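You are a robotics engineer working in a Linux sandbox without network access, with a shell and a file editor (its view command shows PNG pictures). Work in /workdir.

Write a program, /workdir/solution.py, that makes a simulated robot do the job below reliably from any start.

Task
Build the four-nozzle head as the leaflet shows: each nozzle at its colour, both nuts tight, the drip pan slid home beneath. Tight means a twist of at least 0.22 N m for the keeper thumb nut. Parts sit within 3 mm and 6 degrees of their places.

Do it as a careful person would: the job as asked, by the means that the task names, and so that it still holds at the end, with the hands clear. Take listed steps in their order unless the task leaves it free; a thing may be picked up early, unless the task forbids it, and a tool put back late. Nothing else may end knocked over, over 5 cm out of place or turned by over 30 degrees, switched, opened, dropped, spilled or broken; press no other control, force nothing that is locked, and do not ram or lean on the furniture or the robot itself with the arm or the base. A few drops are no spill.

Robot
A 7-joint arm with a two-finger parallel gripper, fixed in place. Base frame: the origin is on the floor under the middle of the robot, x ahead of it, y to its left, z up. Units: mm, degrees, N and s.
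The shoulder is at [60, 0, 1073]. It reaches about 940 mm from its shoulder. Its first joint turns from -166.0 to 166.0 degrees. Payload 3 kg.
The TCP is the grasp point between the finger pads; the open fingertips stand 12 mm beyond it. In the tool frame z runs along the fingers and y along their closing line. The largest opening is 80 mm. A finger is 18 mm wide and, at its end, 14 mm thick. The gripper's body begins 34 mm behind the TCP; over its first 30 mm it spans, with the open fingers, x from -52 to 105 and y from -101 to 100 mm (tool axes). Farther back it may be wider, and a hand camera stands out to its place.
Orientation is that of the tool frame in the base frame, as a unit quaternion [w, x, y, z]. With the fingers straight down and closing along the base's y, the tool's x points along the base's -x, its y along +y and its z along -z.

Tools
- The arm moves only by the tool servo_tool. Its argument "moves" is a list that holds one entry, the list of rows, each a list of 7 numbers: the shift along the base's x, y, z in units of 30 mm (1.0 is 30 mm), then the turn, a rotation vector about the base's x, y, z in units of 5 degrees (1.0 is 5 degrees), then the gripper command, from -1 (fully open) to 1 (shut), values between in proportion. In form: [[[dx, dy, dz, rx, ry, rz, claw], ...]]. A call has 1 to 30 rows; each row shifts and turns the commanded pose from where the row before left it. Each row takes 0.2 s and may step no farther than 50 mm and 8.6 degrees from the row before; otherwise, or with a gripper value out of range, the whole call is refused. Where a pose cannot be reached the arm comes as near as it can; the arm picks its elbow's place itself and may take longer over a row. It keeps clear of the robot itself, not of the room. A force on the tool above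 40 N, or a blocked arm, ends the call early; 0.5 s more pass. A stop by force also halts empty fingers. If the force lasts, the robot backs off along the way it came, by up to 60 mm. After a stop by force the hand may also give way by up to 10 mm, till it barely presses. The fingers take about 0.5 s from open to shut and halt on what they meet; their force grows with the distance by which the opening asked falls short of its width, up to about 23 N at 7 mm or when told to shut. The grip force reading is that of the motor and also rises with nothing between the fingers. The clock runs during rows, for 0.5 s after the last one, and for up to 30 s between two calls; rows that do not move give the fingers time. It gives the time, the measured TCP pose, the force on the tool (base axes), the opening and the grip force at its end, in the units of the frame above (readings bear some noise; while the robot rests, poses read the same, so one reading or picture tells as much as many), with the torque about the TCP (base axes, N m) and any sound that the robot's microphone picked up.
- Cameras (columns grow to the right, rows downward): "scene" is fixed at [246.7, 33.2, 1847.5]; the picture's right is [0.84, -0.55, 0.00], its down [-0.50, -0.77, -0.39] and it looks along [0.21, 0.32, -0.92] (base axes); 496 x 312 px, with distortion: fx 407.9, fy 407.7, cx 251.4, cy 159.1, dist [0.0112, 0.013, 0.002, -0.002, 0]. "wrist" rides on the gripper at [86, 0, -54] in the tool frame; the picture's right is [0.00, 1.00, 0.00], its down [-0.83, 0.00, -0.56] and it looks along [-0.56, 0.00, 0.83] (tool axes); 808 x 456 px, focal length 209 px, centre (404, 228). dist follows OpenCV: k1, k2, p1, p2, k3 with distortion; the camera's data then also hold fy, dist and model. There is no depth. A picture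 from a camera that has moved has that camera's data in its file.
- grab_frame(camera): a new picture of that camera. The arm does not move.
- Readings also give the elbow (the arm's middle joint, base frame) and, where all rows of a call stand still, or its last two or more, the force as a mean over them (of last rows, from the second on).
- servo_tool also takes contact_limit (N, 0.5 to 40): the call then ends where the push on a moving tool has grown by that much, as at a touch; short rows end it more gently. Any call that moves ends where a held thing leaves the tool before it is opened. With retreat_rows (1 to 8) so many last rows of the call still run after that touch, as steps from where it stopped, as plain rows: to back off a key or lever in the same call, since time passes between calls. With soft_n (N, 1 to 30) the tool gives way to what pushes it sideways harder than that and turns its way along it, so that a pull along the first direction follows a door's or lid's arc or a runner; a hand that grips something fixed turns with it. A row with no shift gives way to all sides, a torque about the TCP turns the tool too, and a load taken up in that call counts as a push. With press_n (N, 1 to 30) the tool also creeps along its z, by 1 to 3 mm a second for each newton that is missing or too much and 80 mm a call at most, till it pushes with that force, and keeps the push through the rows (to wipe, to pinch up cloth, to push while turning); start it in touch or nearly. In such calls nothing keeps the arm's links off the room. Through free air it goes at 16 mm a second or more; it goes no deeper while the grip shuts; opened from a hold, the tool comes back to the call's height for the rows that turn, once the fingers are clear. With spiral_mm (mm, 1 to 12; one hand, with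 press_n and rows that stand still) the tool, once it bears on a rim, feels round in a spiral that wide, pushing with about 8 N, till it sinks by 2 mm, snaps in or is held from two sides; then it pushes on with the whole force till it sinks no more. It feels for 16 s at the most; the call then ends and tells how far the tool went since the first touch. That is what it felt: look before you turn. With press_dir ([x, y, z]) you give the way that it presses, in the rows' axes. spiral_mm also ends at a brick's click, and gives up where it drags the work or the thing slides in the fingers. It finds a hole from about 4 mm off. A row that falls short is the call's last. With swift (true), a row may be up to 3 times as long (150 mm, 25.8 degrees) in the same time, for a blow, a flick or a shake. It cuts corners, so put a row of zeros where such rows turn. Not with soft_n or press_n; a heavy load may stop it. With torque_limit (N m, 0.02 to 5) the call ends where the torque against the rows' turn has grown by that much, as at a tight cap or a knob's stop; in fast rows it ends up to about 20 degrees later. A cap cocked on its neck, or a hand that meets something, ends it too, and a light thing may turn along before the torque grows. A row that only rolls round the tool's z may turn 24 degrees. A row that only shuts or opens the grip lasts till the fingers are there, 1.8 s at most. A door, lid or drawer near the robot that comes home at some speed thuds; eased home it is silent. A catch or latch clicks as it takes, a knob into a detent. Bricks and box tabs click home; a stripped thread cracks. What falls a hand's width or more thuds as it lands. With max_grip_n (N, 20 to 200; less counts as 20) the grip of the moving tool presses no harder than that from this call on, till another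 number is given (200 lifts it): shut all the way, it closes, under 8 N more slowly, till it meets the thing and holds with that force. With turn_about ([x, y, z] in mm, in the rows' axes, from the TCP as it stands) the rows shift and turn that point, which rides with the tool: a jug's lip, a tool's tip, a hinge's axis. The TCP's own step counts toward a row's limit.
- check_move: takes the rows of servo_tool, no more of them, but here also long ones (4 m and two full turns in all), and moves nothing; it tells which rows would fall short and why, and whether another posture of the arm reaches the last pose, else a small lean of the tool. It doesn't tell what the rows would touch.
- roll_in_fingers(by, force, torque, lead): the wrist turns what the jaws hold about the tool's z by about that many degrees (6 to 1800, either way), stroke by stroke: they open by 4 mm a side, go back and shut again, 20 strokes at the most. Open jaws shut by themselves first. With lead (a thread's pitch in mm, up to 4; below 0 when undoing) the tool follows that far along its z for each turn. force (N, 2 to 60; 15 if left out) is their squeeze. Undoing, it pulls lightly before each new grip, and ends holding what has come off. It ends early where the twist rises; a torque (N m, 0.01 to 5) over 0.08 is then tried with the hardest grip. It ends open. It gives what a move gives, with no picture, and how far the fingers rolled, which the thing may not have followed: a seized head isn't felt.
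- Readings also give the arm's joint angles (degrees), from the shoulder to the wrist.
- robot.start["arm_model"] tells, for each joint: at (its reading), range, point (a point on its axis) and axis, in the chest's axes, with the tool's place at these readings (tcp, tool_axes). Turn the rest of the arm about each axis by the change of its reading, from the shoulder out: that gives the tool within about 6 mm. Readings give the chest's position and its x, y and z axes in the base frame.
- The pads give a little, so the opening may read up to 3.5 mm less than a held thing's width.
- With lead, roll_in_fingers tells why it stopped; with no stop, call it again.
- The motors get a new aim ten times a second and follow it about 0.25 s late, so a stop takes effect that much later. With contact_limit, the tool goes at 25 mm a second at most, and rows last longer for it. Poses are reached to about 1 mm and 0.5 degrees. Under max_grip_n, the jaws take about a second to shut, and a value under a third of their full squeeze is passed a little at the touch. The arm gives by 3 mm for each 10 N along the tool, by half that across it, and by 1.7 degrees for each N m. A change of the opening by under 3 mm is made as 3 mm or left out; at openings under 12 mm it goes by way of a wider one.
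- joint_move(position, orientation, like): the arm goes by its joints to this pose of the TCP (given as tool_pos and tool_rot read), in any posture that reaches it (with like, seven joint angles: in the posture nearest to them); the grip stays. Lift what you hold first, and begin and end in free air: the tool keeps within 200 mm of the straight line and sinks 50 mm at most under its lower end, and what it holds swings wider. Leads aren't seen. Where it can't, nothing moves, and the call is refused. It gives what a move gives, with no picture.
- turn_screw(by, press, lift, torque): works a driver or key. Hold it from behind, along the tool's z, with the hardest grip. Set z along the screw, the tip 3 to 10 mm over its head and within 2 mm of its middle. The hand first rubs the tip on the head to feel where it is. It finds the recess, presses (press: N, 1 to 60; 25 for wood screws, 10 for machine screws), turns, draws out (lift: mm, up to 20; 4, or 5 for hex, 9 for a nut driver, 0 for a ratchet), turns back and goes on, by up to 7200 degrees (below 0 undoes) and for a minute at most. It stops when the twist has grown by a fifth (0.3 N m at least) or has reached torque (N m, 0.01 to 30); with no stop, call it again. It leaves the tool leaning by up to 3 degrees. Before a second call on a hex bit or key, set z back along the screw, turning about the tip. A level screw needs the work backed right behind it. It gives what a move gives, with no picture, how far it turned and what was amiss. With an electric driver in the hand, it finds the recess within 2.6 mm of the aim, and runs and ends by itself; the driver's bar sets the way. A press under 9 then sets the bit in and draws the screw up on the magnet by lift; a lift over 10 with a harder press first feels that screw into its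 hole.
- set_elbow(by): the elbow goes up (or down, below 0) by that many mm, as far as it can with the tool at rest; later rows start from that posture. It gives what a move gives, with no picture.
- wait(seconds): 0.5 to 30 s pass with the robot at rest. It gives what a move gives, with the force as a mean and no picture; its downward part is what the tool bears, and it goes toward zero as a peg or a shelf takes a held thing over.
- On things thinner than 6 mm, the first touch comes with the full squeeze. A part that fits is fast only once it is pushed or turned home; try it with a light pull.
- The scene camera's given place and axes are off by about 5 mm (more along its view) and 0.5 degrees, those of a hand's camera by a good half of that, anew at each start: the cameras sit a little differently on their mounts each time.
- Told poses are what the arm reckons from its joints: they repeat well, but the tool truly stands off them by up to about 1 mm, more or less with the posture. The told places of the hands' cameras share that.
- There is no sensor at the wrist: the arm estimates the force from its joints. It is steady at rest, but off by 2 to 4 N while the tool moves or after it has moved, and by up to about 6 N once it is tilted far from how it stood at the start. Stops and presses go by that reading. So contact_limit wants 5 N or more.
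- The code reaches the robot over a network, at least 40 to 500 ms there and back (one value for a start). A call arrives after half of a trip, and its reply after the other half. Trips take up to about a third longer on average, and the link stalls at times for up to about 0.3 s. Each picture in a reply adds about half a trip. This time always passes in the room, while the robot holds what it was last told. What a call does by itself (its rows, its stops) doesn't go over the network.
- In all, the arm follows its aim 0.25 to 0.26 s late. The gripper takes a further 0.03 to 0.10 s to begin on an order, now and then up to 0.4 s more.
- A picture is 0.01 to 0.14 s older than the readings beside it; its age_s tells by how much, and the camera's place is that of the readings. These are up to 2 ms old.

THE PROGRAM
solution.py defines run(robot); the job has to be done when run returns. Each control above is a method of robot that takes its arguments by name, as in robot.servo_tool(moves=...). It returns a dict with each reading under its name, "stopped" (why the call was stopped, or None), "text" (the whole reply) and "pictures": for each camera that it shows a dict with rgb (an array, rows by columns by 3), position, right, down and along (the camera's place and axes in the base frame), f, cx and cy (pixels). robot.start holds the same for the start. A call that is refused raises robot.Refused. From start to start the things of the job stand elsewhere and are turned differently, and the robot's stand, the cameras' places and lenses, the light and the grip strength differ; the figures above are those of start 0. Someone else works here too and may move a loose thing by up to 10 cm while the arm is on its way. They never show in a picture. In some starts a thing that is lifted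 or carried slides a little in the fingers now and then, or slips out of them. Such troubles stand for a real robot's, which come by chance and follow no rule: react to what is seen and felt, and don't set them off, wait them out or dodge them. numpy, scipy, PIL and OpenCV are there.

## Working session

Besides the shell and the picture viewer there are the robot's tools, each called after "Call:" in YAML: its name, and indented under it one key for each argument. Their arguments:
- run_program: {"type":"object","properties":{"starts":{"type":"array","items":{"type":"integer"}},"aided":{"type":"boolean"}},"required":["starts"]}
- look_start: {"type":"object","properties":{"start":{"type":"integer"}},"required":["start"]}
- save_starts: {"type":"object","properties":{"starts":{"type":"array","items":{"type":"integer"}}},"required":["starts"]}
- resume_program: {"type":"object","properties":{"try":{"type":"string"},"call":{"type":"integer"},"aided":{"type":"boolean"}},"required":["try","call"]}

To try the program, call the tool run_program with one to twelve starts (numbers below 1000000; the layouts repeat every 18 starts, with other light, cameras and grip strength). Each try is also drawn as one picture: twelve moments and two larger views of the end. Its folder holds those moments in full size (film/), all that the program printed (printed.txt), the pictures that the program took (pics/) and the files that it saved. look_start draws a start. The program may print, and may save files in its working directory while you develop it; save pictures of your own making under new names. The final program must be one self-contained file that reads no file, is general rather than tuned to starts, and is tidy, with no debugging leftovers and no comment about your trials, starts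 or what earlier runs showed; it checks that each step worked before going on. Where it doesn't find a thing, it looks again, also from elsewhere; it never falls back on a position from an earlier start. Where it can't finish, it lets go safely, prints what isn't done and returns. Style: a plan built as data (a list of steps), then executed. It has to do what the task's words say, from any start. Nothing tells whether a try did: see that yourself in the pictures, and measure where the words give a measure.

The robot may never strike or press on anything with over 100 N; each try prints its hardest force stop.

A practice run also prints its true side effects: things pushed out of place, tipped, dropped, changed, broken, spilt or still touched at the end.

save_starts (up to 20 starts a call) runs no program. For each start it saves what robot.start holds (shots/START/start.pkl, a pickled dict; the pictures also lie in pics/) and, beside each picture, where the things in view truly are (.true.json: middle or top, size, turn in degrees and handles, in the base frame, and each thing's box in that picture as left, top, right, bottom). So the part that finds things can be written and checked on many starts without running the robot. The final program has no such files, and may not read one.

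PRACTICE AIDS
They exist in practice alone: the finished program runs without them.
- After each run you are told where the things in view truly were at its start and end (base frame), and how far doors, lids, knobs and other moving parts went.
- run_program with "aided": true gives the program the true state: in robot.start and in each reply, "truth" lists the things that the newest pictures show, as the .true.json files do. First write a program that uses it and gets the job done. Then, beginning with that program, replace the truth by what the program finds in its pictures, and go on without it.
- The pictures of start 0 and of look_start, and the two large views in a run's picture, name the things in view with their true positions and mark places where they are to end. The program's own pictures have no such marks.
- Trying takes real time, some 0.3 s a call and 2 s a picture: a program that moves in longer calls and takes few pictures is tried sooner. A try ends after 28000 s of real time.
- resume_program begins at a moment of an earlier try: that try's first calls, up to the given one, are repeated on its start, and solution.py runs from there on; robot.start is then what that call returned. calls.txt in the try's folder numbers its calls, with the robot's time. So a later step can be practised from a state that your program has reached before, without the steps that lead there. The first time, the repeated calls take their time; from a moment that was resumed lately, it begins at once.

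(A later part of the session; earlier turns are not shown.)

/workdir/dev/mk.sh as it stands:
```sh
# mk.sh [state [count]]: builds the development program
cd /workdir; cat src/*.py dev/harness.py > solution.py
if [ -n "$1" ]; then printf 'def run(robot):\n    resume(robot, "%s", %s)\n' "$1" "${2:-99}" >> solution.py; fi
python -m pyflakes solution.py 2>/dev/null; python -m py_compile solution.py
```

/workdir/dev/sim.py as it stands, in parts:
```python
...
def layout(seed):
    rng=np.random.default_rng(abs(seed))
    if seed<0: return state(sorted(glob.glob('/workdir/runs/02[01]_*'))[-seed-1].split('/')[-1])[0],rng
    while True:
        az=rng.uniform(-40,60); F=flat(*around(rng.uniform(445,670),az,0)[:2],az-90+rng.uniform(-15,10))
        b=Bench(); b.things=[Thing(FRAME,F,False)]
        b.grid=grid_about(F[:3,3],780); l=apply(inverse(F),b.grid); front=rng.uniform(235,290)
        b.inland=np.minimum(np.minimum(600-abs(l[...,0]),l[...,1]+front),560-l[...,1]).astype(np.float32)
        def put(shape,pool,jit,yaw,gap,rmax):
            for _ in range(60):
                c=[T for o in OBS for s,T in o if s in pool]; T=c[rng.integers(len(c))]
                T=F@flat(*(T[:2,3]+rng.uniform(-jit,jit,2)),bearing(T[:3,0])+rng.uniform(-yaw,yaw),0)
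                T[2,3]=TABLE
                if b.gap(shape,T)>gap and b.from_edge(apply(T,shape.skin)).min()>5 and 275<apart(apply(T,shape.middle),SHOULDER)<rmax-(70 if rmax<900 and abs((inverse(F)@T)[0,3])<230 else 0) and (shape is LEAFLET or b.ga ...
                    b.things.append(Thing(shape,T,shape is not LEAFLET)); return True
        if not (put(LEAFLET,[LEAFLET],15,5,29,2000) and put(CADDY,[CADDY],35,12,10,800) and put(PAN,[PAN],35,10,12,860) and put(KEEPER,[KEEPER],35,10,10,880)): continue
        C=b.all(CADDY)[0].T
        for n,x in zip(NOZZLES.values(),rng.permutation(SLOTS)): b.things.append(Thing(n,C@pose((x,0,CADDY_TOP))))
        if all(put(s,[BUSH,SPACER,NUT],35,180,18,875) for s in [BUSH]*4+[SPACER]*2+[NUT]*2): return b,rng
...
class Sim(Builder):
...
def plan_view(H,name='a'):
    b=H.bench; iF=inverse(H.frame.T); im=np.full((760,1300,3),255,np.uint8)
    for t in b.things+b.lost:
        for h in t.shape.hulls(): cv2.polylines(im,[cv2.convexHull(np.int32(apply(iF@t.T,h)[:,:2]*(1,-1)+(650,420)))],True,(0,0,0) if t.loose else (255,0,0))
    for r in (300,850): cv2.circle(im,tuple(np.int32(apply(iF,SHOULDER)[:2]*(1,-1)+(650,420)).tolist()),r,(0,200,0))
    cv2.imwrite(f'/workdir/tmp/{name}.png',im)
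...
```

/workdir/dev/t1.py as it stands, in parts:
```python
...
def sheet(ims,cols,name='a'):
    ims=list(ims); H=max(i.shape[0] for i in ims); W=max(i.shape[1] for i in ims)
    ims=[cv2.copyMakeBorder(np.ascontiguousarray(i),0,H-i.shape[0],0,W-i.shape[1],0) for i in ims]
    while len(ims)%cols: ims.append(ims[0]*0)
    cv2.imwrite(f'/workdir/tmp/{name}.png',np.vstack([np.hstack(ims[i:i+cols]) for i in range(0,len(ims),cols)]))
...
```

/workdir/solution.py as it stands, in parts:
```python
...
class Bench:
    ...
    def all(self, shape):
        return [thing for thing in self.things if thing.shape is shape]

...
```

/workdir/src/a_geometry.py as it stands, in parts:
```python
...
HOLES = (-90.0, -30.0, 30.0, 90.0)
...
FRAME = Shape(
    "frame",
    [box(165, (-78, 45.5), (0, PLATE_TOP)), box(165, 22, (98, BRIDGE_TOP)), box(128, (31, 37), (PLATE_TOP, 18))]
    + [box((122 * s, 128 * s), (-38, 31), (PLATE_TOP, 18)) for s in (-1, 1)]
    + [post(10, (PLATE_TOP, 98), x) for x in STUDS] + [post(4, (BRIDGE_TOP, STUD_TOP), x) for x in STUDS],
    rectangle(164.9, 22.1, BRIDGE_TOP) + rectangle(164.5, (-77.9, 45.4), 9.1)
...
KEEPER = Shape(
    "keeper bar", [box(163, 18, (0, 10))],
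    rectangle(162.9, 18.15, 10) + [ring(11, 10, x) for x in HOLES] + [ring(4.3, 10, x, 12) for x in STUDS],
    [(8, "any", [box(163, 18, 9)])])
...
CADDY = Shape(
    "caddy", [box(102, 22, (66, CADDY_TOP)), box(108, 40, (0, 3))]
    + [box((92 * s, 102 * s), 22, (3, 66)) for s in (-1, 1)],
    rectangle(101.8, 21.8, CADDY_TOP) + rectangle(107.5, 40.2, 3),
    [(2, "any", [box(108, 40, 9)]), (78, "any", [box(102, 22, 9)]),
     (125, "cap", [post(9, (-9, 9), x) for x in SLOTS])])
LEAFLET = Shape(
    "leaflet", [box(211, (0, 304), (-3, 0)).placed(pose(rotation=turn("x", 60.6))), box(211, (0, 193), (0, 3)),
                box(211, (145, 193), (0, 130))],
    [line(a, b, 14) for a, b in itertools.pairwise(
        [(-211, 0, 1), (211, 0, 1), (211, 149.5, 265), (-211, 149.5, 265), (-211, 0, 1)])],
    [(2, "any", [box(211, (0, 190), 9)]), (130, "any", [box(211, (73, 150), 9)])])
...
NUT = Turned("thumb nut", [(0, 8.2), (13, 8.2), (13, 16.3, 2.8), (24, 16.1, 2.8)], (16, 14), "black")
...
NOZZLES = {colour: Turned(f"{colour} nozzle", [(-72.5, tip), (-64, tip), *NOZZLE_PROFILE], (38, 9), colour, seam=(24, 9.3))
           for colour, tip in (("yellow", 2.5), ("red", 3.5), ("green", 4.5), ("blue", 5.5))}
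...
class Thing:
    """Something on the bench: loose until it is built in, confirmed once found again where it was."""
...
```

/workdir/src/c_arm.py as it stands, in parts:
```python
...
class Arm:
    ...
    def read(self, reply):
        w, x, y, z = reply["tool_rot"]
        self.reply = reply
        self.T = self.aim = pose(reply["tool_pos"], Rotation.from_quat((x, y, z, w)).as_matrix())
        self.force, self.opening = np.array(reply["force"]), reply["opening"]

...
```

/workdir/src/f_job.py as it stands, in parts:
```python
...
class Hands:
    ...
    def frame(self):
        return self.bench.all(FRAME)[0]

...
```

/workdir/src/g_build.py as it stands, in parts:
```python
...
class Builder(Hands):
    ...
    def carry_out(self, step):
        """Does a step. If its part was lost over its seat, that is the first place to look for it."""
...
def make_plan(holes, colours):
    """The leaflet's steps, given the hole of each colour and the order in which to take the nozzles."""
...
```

```bash
cd /workdir; sed -i 's/put(KEEPER,\[KEEPER\],35,10,10,880)/put(KEEPER,[KEEPER],35,10,22,880)/; s/put(CADDY,\[CADDY\],35,12,10,800)/put(CADDY,[CADDY],35,12,15,825)/' dev/sim.py; cat > dev/e28.py <<'E'
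__name__='x'; exec(open('/workdir/dev/sim.py').read())
print0=print; ims=[]; n=0; multi=0
for seed in (range(int(sys.argv[1]),int(sys.argv[2])) if len(sys.argv)==3 else map(int,sys.argv[2:])):
    b,rng=layout(seed); H=Sim(b,rng,0); steps=make_plan(dict(zip(NOZZLES,HOLES)),list(NOZZLES))
    b.things=[t for t in b.things if t.shape in (FRAME,LEAFLET,CADDY,KEEPER,NUT)]+[Thing(s.shape,H.frame.T@s.seat,False) for s in steps if s.shape and s.shape not in (KEEPER,NUT)]
    print=lambda *a:None; k=b.all(KEEPER)[0]; T0=k.T; n+=1
    try: H.carry_out([s for s in steps if s.shape is KEEPER][0]); multi+=H.picks>1
    except Trouble as t:
        print0(seed,t,H.picks,flush=True); b.things.append(Thing(KEEPER,T0,False)); plan_view(H,'k'+sys.argv[1]); ims.append(cv2.resize(cv2.imread(f'tmp/k{sys.argv[1]}.png')[100:,:900],None,fx=.45,fy=.45,interpolation=cv2.INTER_AREA))
print0(n,'layouts',multi,'with a shift')
if ims: sheet(ims[:12],4,'k'+sys.argv[1])
E
export OMP_NUM_THREADS=1; timeout 560 python dev/e28.py 1000 1150 > tmp/s0.txt & timeout 560 python dev/e28.py 2000 2150 > tmp/s1.txt; wait; cat tmp/s0.txt tmp/s1.txt; python - <<'E'
import cv2,numpy as np
a=[cv2.imread(f'/workdir/tmp/k{i}.png') for i in (1000,2000)]
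cv2.imwrite('/workdir/tmp/a.png',np.vstack([x for x in a if x is not None]))
E
```

```text
1061 the keeper bar lies where the fingers can't take it 0
1066 the keeper bar lies where the fingers can't take it 0
1069 the keeper bar lies where the fingers can't take it 5
150 layouts 30 with a shift
2027 the keeper bar lies where the fingers can't take it 0
2044 the keeper bar lies where the fingers can't take it 0
150 layouts 42 with a shift
```

View /workdir/tmp/a.png

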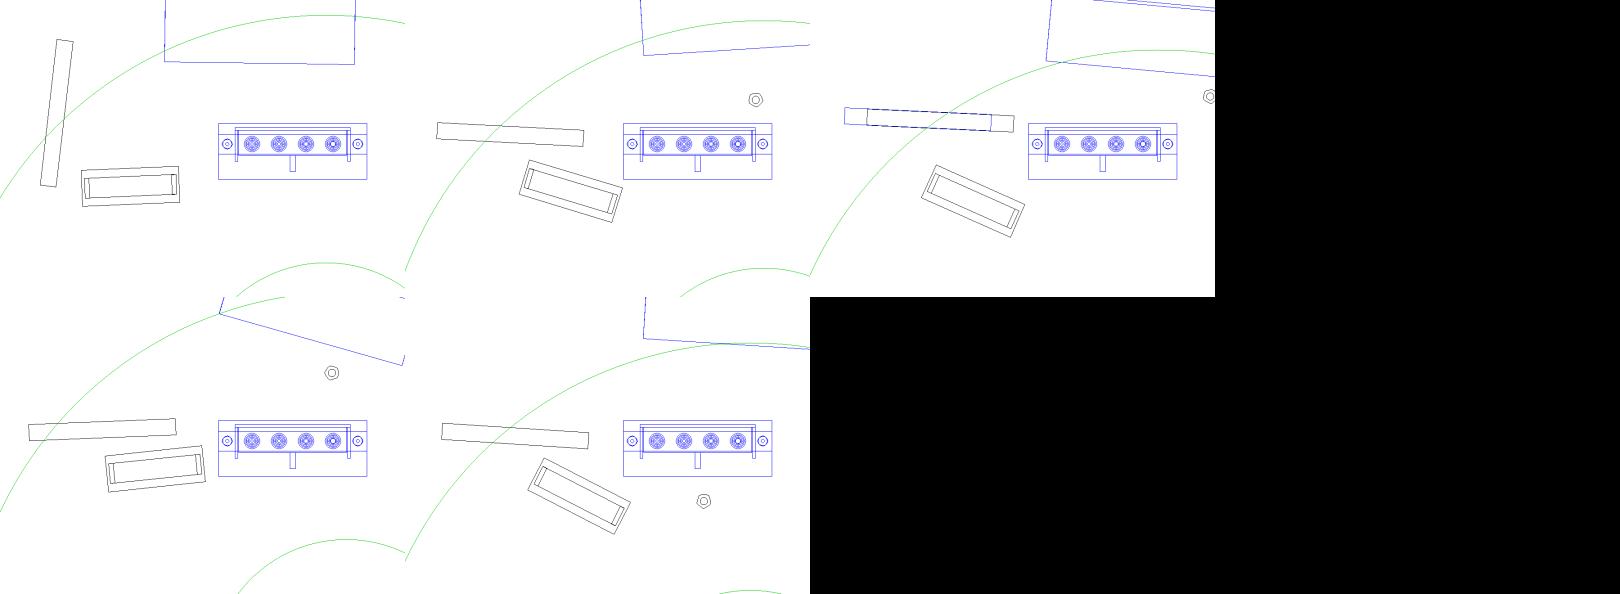

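```bash
cd /workdir; sh dev/mk.sh
```

```text
(no output)
```

Call:
run_program:
  starts: [0,4,7,8,9,10,14,16,17]
  aided: true

```text
start 0: the program ran to its end; ended at 785 s after 356 calls; force stops 0; side effects: none; picture: runs/022_start0/film.png
truly, at the start (base frame, mm): drip pan middle [602.0, 200.0, 751.0], turned 40.0 degrees; guide bush middle [658.0, 88.0, 752.0], turned -140.0 degrees; yellow trial nozzle middle [305.0, 759.0, 812.0], turned -65.0 degrees; guide bush middle [366.0, 363.0, 752.0], turned 90.0 degrees; red trial nozzle middle [263.0, 850.0, 812.0], turned -65.0 degrees; guide bush middle [429.0, 262.0, 752.0], turned -101.0 degrees; green trial nozzle middle [326.0, 714.0, 812.0], turned -65.0 degrees; guide bush middle [575.0, 457.0, 752.0], turned -26.0 degrees; blue trial nozzle middle [284.0, 805.0, 812.0], turned -65.0 degrees; keeper bar middle [169.0, 498.0, 745.0], turned -60.0 degrees; orange spacer middle [747.0, 300.0, 748.0], turned -65.0 degrees; orange spacer middle [810.0, 128.0, 748.0], turned -105.0 degrees; keeper thumb nut middle [798.0, 268.0, 752.0], turned -14.0 degrees; keeper thumb nut middle [849.0, 163.0, 752.0], turned -136.0 degrees
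truly, at the end (base frame, mm): drip pan middle [455.0, 455.0, 761.0], turned -45.0 degrees; guide bush middle [530.0, 403.0, 848.0], turned -103.0 degrees; yellow trial nozzle middle [403.0, 531.0, 852.0], turned -77.0 degrees; guide bush middle [487.0, 445.0, 848.0], turned 85.0 degrees; red trial nozzle middle [444.0, 488.0, 852.0], turned -97.0 degrees; guide bush middle [403.0, 531.0, 848.0], turned -90.0 degrees; green trial nozzle middle [487.0, 445.0, 852.0], turned -90.0 degrees; guide bush middle [445.0, 488.0, 848.0], turned 153.0 degrees; blue trial nozzle middle [530.0, 403.0, 852.0], turned -95.0 degrees; keeper bar middle [466.0, 466.0, 870.0], turned -45.0 degrees; orange spacer middle [364.0, 569.0, 858.0], turned 17.0 degrees; orange spacer middle [570.0, 364.0, 858.0], turned -129.0 degrees; keeper thumb nut middle [364.0, 569.0, 887.0], turned -11.0 degrees; keeper thumb nut middle [569.0, 364.0, 887.0], turned -130.0 degrees
Trouble: something on the bench has been moved
Trouble: the part slipped out of the fingers

start 4: the program ran to its end; ended at 772 s after 278 calls; force stops 0; side effects: none; picture: runs/022_start4/film.png
truly, at the start (base frame, mm): drip pan middle [340.0, -283.0, 751.0], turned -89.0 degrees; guide bush middle [359.0, 31.0, 752.0], turned 57.0 degrees; yellow trial nozzle middle [491.0, 391.0, 812.0], turned -84.0 degrees; guide bush middle [348.0, -80.0, 752.0], turned -102.0 degrees; red trial nozzle middle [480.0, 490.0, 812.0], turned -84.0 degrees; guide bush middle [610.0, -243.0, 752.0], turned 55.0 degrees; green trial nozzle middle [496.0, 341.0, 812.0], turned -84.0 degrees; guide bush middle [571.0, -181.0, 752.0], turned -160.0 degrees; blue trial nozzle middle [486.0, 441.0, 812.0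], turned -84.0 degrees; keeper bar middle [365.0, 337.0, 745.0], turned 78.0 degrees; orange spacer middle [375.0, -132.0, 748.0], turned 87.0 degrees; orange spacer middle [627.0, 94.0, 748.0], turned 77.0 degrees; keeper thumb nut middle [538.0, -300.0, 752.0], turned -67.0 degrees; keeper thumb nut middle [569.0, -435.0, 752.0], turned -168.0 degrees; leaflet middle [810.0, -62.0, 873.0], turned -102.0 degrees
truly, at the end (base frame, mm): drip pan middle [493.0, 49.0, 761.0], turned -90.0 degrees; guide bush middle [511.0, 140.0, 848.0], turned 44.0 degrees; yellow trial nozzle middle [511.0, 140.0, 852.0], turned -112.0 degrees; guide bush middle [510.0, 79.0, 848.0], turned -85.0 degrees; red trial nozzle middle [511.0, 79.0, 852.0], turned -133.0 degrees; guide bush middle [511.0, -40.0, 848.0], turned 75.0 degrees; green trial nozzle middle [511.0, 20.0, 852.0], turned -121.0 degrees; guide bush middle [511.0, 20.0, 848.0], turned -136.0 degrees; blue trial nozzle middle [510.0, -39.0, 852.0], turned -131.0 degrees; keeper bar middle [509.0, 50.0, 870.0], turned 90.0 degrees; keeper thumb nut middle [510.0, 195.0, 887.0], turned -121.0 degrees; keeper thumb nut middle [510.0, -95.0, 887.0], turned 136.0 degrees; leaflet middle [810.0, -62.0, 873.0], turned -102.0 degrees

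start 7: the program ran to its end; ended at 772 s after 333 calls; force stops 0; side effects: none; picture: runs/022_start7/film.png
truly, at the start (base frame, mm): drip pan middle [504.0, -310.0, 751.0], turned -81.0 degrees; guide bush middle [795.0, -368.0, 752.0], turned 149.0 degrees; yellow trial nozzle middle [541.0, 304.0, 812.0], turned -111.0 degrees; guide bush middle [480.0, 98.0, 752.0], turned -18.0 degrees; red trial nozzle middle [576.0, 397.0, 812.0], turned -111.0 degrees; guide bush middle [678.0, -248.0, 752.0], turned 157.0 degrees; green trial nozzle middle [523.0, 257.0, 812.0], turned -111.0 degrees; guide bush middle [779.0, -52.0, 752.0], turned 80.0 degrees; blue trial nozzle middle [558.0, 351.0, 812.0], turned -111.0 degrees; keeper bar middle [749.0, 541.0, 745.0], turned 177.0 degrees; orange spacer middle [525.0, -34.0, 748.0], turned 46.0 degrees; orange spacer middle [531.0, 61.0, 748.0], turned -126.0 degrees; keeper thumb nut middle [807.0, -281.0, 752.0], turned 6.0 degrees; keeper thumb nut middle [696.0, -387.0, 752.0], turned 16.0 degrees; nozzle caddy middle [549.0, 327.0, 780.0], turned -111.0 degrees
truly, at the end (base frame, mm): drip pan middle [643.0, 51.0, 761.0], turned -90.0 degrees; guide bush middle [660.0, -40.0, 848.0], turned 176.0 degrees; yellow trial nozzle middle [659.0, 140.0, 852.0], turned -128.0 degrees; guide bush middle [660.0, 140.0, 848.0], turned -31.0 degrees; red trial nozzle middle [660.0, 80.0, 852.0], turned -148.0 degrees; guide bush middle [660.0, 20.0, 848.0], turned 179.0 degrees; green trial nozzle middle [659.0, 21.0, 852.0], turned -139.0 degrees; guide bush middle [660.0, 80.0, 848.0], turned -66.0 degrees; blue trial nozzle middle [659.0, -39.0, 852.0], turned -147.0 degrees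; keeper bar middle [659.0, 49.0, 870.0], turned -90.0 degrees; orange spacer middle [660.0, 195.0, 858.0], turned 109.0 degrees; keeper thumb nut middle [660.0, -95.0, 887.0], turned 3.0 degrees; keeper thumb nut middle [660.0, 195.0, 887.0], turned 23.0 degrees

start 8: the program ran to its end; ended at 845 s after 337 calls; force stops 0; side effects: none; picture: runs/022_start8/film.png
truly, at the start (base frame, mm): drip pan middle [530.0, -50.0, 751.0], turned -93.0 degrees; guide bush middle [803.0, -54.0, 752.0], turned 7.0 degrees; yellow trial nozzle middle [614.0, 325.0, 812.0], turned -126.0 degrees; guide bush middle [650.0, -152.0, 752.0], turned 109.0 degrees; red trial nozzle middle [672.0, 406.0, 812.0], turned -126.0 degrees; guide bush middle [826.0, 31.0, 752.0], turned 124.0 degrees; green trial nozzle middle [584.0, 284.0, 812.0], turned -126.0 degrees; guide bush middle [580.0, -338.0, 752.0], turned 114.0 degrees; blue trial nozzle middle [643.0, 365.0, 812.0], turned -126.0 degrees; keeper bar middle [483.0, 313.0, 745.0], turned -86.0 degrees; orange spacer middle [576.0, -230.0, 748.0], turned -76.0 degrees; orange spacer middle [813.0, 194.0, 748.0], turned 154.0 degrees; keeper thumb nut middle [759.0, -152.0, 752.0], turned -62.0 degrees; keeper thumb nut middle [820.0, -301.0, 752.0], turned -138.0 degrees; nozzle caddy middle [628.0, 345.0, 780.0], turned -126.0 degrees
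truly, at the end (base frame, mm): drip pan middle [693.0, 99.0, 761.0], turned -90.0 degrees; guide bush middle [710.0, 130.0, 848.0], turned -123.0 degrees; yellow trial nozzle middle [710.0, 189.0, 852.0], turned -141.0 degrees; guide bush middle [710.0, 70.0, 848.0], turned 94.0 degrees; red trial nozzle middle [710.0, 130.0, 852.0], turned -144.0 degrees; guide bush middle [710.0, 190.0, 848.0], turned -29.0 degrees; green trial nozzle middle [710.0, 70.0, 852.0], turned -154.0 degrees; guide bush middle [710.0, 10.0, 848.0], turned 147.0 degrees; blue trial nozzle middle [710.0, 11.0, 852.0], turned -159.0 degrees; keeper bar middle [711.0, 101.0, 870.0], turned -90.0 degrees; orange spacer middle [710.0, -45.0, 858.0], turned -111.0 degrees; orange spacer middle [710.0, 244.0, 858.0], turned 49.0 degrees; keeper thumb nut middle [710.0, 245.0, 887.0], turned -72.0 degrees; keeper thumb nut middle [710.0, -45.0, 887.0], turned -140.0 degrees

start 9: the program ran to its end; ended at 736 s after 299 calls; force stops 0; side effects: none; picture: runs/022_start9/film.png
truly, at the start (base frame, mm): drip pan middle [516.0, -244.0, 751.0], turned -94.0 degrees; guide bush middle [818.0, 26.0, 752.0], turned 107.0 degrees; yellow trial nozzle middle [798.0, 328.0, 812.0], turned -91.0 degrees; guide bush middle [498.0, -4.0, 752.0], turned 37.0 degrees; red trial nozzle middle [799.0, 428.0, 812.0], turned -91.0 degrees; guide bush middle [690.0, -220.0, 752.0], turned 64.0 degrees; green trial nozzle middle [797.0, 278.0, 812.0], turned -91.0 degrees; guide bush middle [702.0, -394.0, 752.0], turned -93.0 degrees; blue trial nozzle middle [798.0, 378.0, 812.0], turned -91.0 degrees; keeper bar middle [582.0, 220.0, 745.0], turned -123.0 degrees; orange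 spacer middle [625.0, -221.0, 748.0], turned -143.0 degrees; orange spacer middle [599.0, -495.0, 748.0], turned 34.0 degrees; keeper thumb nut middle [798.0, -210.0, 752.0], turned 168.0 degrees; keeper thumb nut middle [730.0, -333.0, 752.0], turned -65.0 degrees
truly, at the end (base frame, mm): drip pan middle [693.0, 0.0, 761.0], turned -90.0 degrees; guide bush middle [710.0, 30.0, 848.0], turned -45.0 degrees; yellow trial nozzle middle [710.0, 90.0, 852.0], turned -130.0 degrees; guide bush middle [710.0, 90.0, 848.0], turned 39.0 degrees; red trial nozzle middle [710.0, 30.0, 852.0], turned -120.0 degrees; guide bush middle [710.0, -30.0, 848.0], turned 23.0 degrees; green trial nozzle middle [710.0, -30.0, 852.0], turned -126.0 degrees; guide bush middle [710.0, -90.0, 848.0], turned -61.0 degrees; blue trial nozzle middle [709.0, -90.0, 852.0], turned -118.0 degrees; keeper bar middle [709.0, 0.0, 870.0], turned 90.0 degrees; orange spacer middle [710.0, 144.0, 858.0], turned -77.0 degrees; orange spacer middle [709.0, -145.0, 858.0], turned 17.0 degrees; keeper thumb nut middle [710.0, 145.0, 887.0], turned 134.0 degrees; keeper thumb nut middle [710.0, -145.0, 887.0], turned -58.0 degrees
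Trouble: something on the bench has been moved

start 10: the program ran to its end; ended at 285 s after 172 calls; force stops 0; side effects: none; picture: runs/022_start10/film.png
truly, at the start (base frame, mm): drip pan middle [489.0, 220.0, 751.0], turned 132.0 degrees; guide bush middle [300.0, 408.0, 752.0], turned 35.0 degrees; yellow trial nozzle middle [212.0, 770.0, 812.0], turned -47.0 degrees; guide bush middle [583.0, 431.0, 752.0], turned 87.0 degrees; red trial nozzle middle [143.0, 843.0, 812.0], turned -47.0 degrees; guide bush middle [835.0, 290.0, 752.0], turned -90.0 degrees; green trial nozzle middle [246.0, 733.0, 812.0], turned -47.0 degrees; guide bush middle [550.0, 324.0, 752.0], turned 102.0 degrees; blue trial nozzle middle [177.0, 806.0, 812.0], turned -47.0 degrees; keeper bar middle [51.0, 635.0, 745.0], turned 127.0 degrees; orange spacer middle [363.0, 396.0, 748.0], turned -171.0 degrees; orange spacer middle [676.0, 333.0, 748.0], turned -150.0 degrees; keeper thumb nut middle [700.0, 419.0, 752.0], turned -13.0 degrees; keeper thumb nut middle [607.0, 244.0, 752.0], turned 135.0 degrees
truly, at the end (base frame, mm): drip pan middle [384.0, 525.0, 761.0], turned -45.0 degrees; guide bush middle [332.0, 601.0, 848.0], turned 20.0 degrees; yellow trial nozzle middle [212.0, 770.0, 812.0], turned -47.0 degrees; guide bush middle [375.0, 558.0, 848.0], turned 107.0 degrees; red trial nozzle middle [143.0, 843.0, 812.0], turned -47.0 degrees; guide bush middle [944.0, 152.0, 752.0], turned 134.0 degrees; green trial nozzle middle [246.0, 733.0, 812.0], turned -47.0 degrees; guide bush middle [416.0, 516.0, 848.0], turned 84.0 degrees; blue trial nozzle middle [177.0, 806.0, 812.0], turned -47.0 degrees; keeper bar middle [51.0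, 635.0, 745.0], turned 127.0 degrees; orange spacer middle [363.0, 396.0, 748.0], turned -171.0 degrees; orange spacer middle [676.0, 333.0, 748.0], turned -150.0 degrees; keeper thumb nut middle [700.0, 419.0, 752.0], turned -13.0 degrees; keeper thumb nut middle [607.0, 244.0, 752.0], turned 135.0 degrees
Trouble: the part slipped out of the fingers
Trouble: the guide bush lies where the fingers can't take it
Trouble: the guide bush lies where the fingers can't take it
Trouble: the guide bush lies where the fingers can't take it
Trouble: the guide bush lies where the fingers can't take it
Trouble: the guide bush lies where the fingers can't take it
Trouble: the guide bush lies where the fingers can't take it
Trouble: the guide bush lies where the fingers can't take it
Stopped: the guide bush lies where the fingers can't take it

start 14: the program ran to its end; ended at 727 s after 284 calls; force stops 0; side effects: none; picture: runs/022_start14/film.png
truly, at the start (base frame, mm): drip pan middle [578.0, 43.0, 751.0], turned -70.0 degrees; guide bush middle [333.0, 218.0, 752.0], turned 62.0 degrees; yellow trial nozzle middle [236.0, 645.0, 812.0], turned -14.0 degrees; guide bush middle [678.0, 368.0, 752.0], turned 22.0 degrees; red trial nozzle middle [139.0, 670.0, 812.0], turned -14.0 degrees; guide bush middle [426.0, 141.0, 752.0], turned -176.0 degrees; green trial nozzle middle [285.0, 633.0, 812.0], turned -14.0 degrees; guide bush middle [718.0, 151.0, 752.0], turned 80.0 degrees; blue trial nozzle middle [188.0, 657.0, 812.0], turned -14.0 degrees; keeper bar middle [155.0, 436.0, 745.0], turned -44.0 degrees; orange spacer middle [640.0, 220.0, 748.0], turned 151.0 degrees; orange spacer middle [598.0, 361.0, 748.0], turned -75.0 degrees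; keeper thumb nut middle [766.0, 354.0, 752.0], turned -130.0 degrees; keeper thumb nut middle [824.0, 104.0, 752.0], turned 12.0 degrees
truly, at the end (base frame, mm): drip pan middle [383.0, 385.0, 761.0], turned -45.0 degrees; guide bush middle [333.0, 460.0, 848.0], turned 68.0 degrees; yellow trial nozzle middle [333.0, 460.0, 852.0], turned -59.0 degrees; guide bush middle [417.0, 376.0, 848.0], turned 35.0 degrees; red trial nozzle middle [374.0, 418.0, 852.0], turned -52.0 degrees; guide bush middle [375.0, 418.0, 848.0], turned -152.0 degrees; green trial nozzle middle [417.0, 376.0, 852.0], turned -39.0 degrees; guide bush middle [459.0, 333.0, 848.0], turned 112.0 degrees; blue trial nozzle middle [459.0, 333.0, 852.0], turned -18.0 degrees; keeper bar middle [397.0, 397.0, 870.0], turned -45.0 degrees; orange spacer middle [293.0, 499.0, 858.0], turned -33.0 degrees; keeper thumb nut middle [293.0, 499.0, 887.0], turned 119.0 degrees; keeper thumb nut middle [499.0, 293.0, 887.0], turned 27.0 degrees

start 16: the program ran to its end; ended at 736 s after 310 calls; force stops 0; side effects: none; picture: runs/022_start16/film.png
truly, at the start (base frame, mm): drip pan middle [465.0, 87.0, 751.0], turned -18.0 degrees; guide bush middle [335.0, 278.0, 752.0], turned 22.0 degrees; yellow trial nozzle middle [174.0, 662.0, 812.0], turned -43.0 degrees; guide bush middle [235.0, 310.0, 752.0], turned -84.0 degrees; red trial nozzle middle [100.0, 730.0, 812.0], turned -43.0 degrees; guide bush middle [560.0, 326.0, 752.0], turned -132.0 degrees; green trial nozzle middle [210.0, 628.0, 812.0], turned -43.0 degrees; guide bush middle [693.0, 87.0, 752.0], turned 46.0 degrees; blue trial nozzle middle [137.0, 696.0, 812.0], turned -43.0 degrees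; keeper bar middle [-8.0, 667.0, 745.0], turned 137.0 degrees; orange spacer middle [636.0, 137.0, 748.0], turned -44.0 degrees; orange spacer middle [452.0, 490.0, 748.0], turned 33.0 degrees; keeper thumb nut middle [504.0, 259.0, 752.0], turned 40.0 degrees; keeper thumb nut middle [607.0, 259.0, 752.0], turned 125.0 degrees; nozzle caddy middle [155.0, 679.0, 780.0], turned -43.0 degrees
truly, at the end (base frame, mm): drip pan middle [348.0, 420.0, 761.0], turned -45.0 degrees; guide bush middle [340.0, 453.0, 848.0], turned 34.0 degrees; yellow trial nozzle middle [297.0, 494.0, 852.0], turned -63.0 degrees; guide bush middle [297.0, 494.0, 848.0], turned -99.0 degrees; red trial nozzle middle [341.0, 452.0, 852.0], turned -70.0 degrees; guide bush middle [382.0, 409.0, 848.0], turned -120.0 degrees; green trial nozzle middle [383.0, 409.0, 852.0], turned -74.0 degrees; guide bush middle [424.0, 368.0, 848.0], turned 83.0 degrees; blue trial nozzle middle [423.0, 368.0, 852.0], turned -82.0 degrees; keeper bar middle [361.0, 430.0, 870.0], turned 135.0 degrees; keeper thumb nut middle [258.0, 534.0, 887.0], turned 1.0 degrees; keeper thumb nut middle [463.0, 329.0, 887.0], turned 123.0 degrees

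start 17: the program ran to its end; ended at 745 s after 338 calls; force stops 0; side effects: none; picture: runs/022_start17/film.png
truly, at the start (base frame, mm): drip pan middle [496.0, 197.0, 751.0], turned 142.0 degrees; guide bush middle [622.0, 467.0, 752.0], turned -53.0 degrees; yellow trial nozzle middle [195.0, 685.0, 812.0], turned -63.0 degrees; guide bush middle [290.0, 424.0, 752.0], turned 36.0 degrees; red trial nozzle middle [149.0, 774.0, 812.0], turned -63.0 degrees; guide bush middle [633.0, 353.0, 752.0], turned -61.0 degrees; green trial nozzle middle [218.0, 641.0, 812.0], turned -63.0 degrees; guide bush middle [558.0, 323.0, 752.0], turned -10.0 degrees; blue trial nozzle middle [172.0, 729.0, 812.0], turned -63.0 degrees; keeper bar middle [121.0, 559.0, 745.0], turned -40.0 degrees; orange spacer middle [734.0, 156.0, 748.0], turned 39.0 degrees; orange spacer middle [647.0, 86.0, 748.0], turned 38.0 degrees; keeper thumb nut middle [781.0, 450.0, 752.0], turned -17.0 degrees; keeper thumb nut middle [763.0, 325.0, 752.0], turned -143.0 degrees; nozzle caddy middle [183.0, 707.0, 780.0], turned -63.0 degrees
truly, at the end (base frame, mm): drip pan middle [419.0, 490.0, 761.0], turned -45.0 degrees; guide bush middle [410.0, 523.0, 848.0], turned -62.0 degrees; yellow trial nozzle middle [368.0, 565.0, 852.0], turned -81.0 degrees; guide bush middle [368.0, 566.0, 848.0], turned 20.0 degrees; red trial nozzle middle [410.0, 522.0, 852.0], turned -86.0 degrees; guide bush middle [495.0, 439.0, 848.0], turned -31.0 degrees; green trial nozzle middle [453.0, 481.0, 852.0], turned -94.0 degrees; guide bush middle [453.0, 481.0, 848.0], turned -42.0 degrees; blue trial nozzle middle [494.0, 439.0, 852.0], turned -100.0 degrees; keeper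 bar middle [431.0, 503.0, 870.0], turned -45.0 degrees; orange spacer middle [329.0, 604.0, 858.0], turned 131.0 degrees; orange spacer middle [534.0, 400.0, 858.0], turned 15.0 degrees; keeper thumb nut middle [534.0, 400.0, 887.0], turned -40.0 degrees; keeper thumb nut middle [329.0, 605.0, 887.0], turned -145.0 degrees
```

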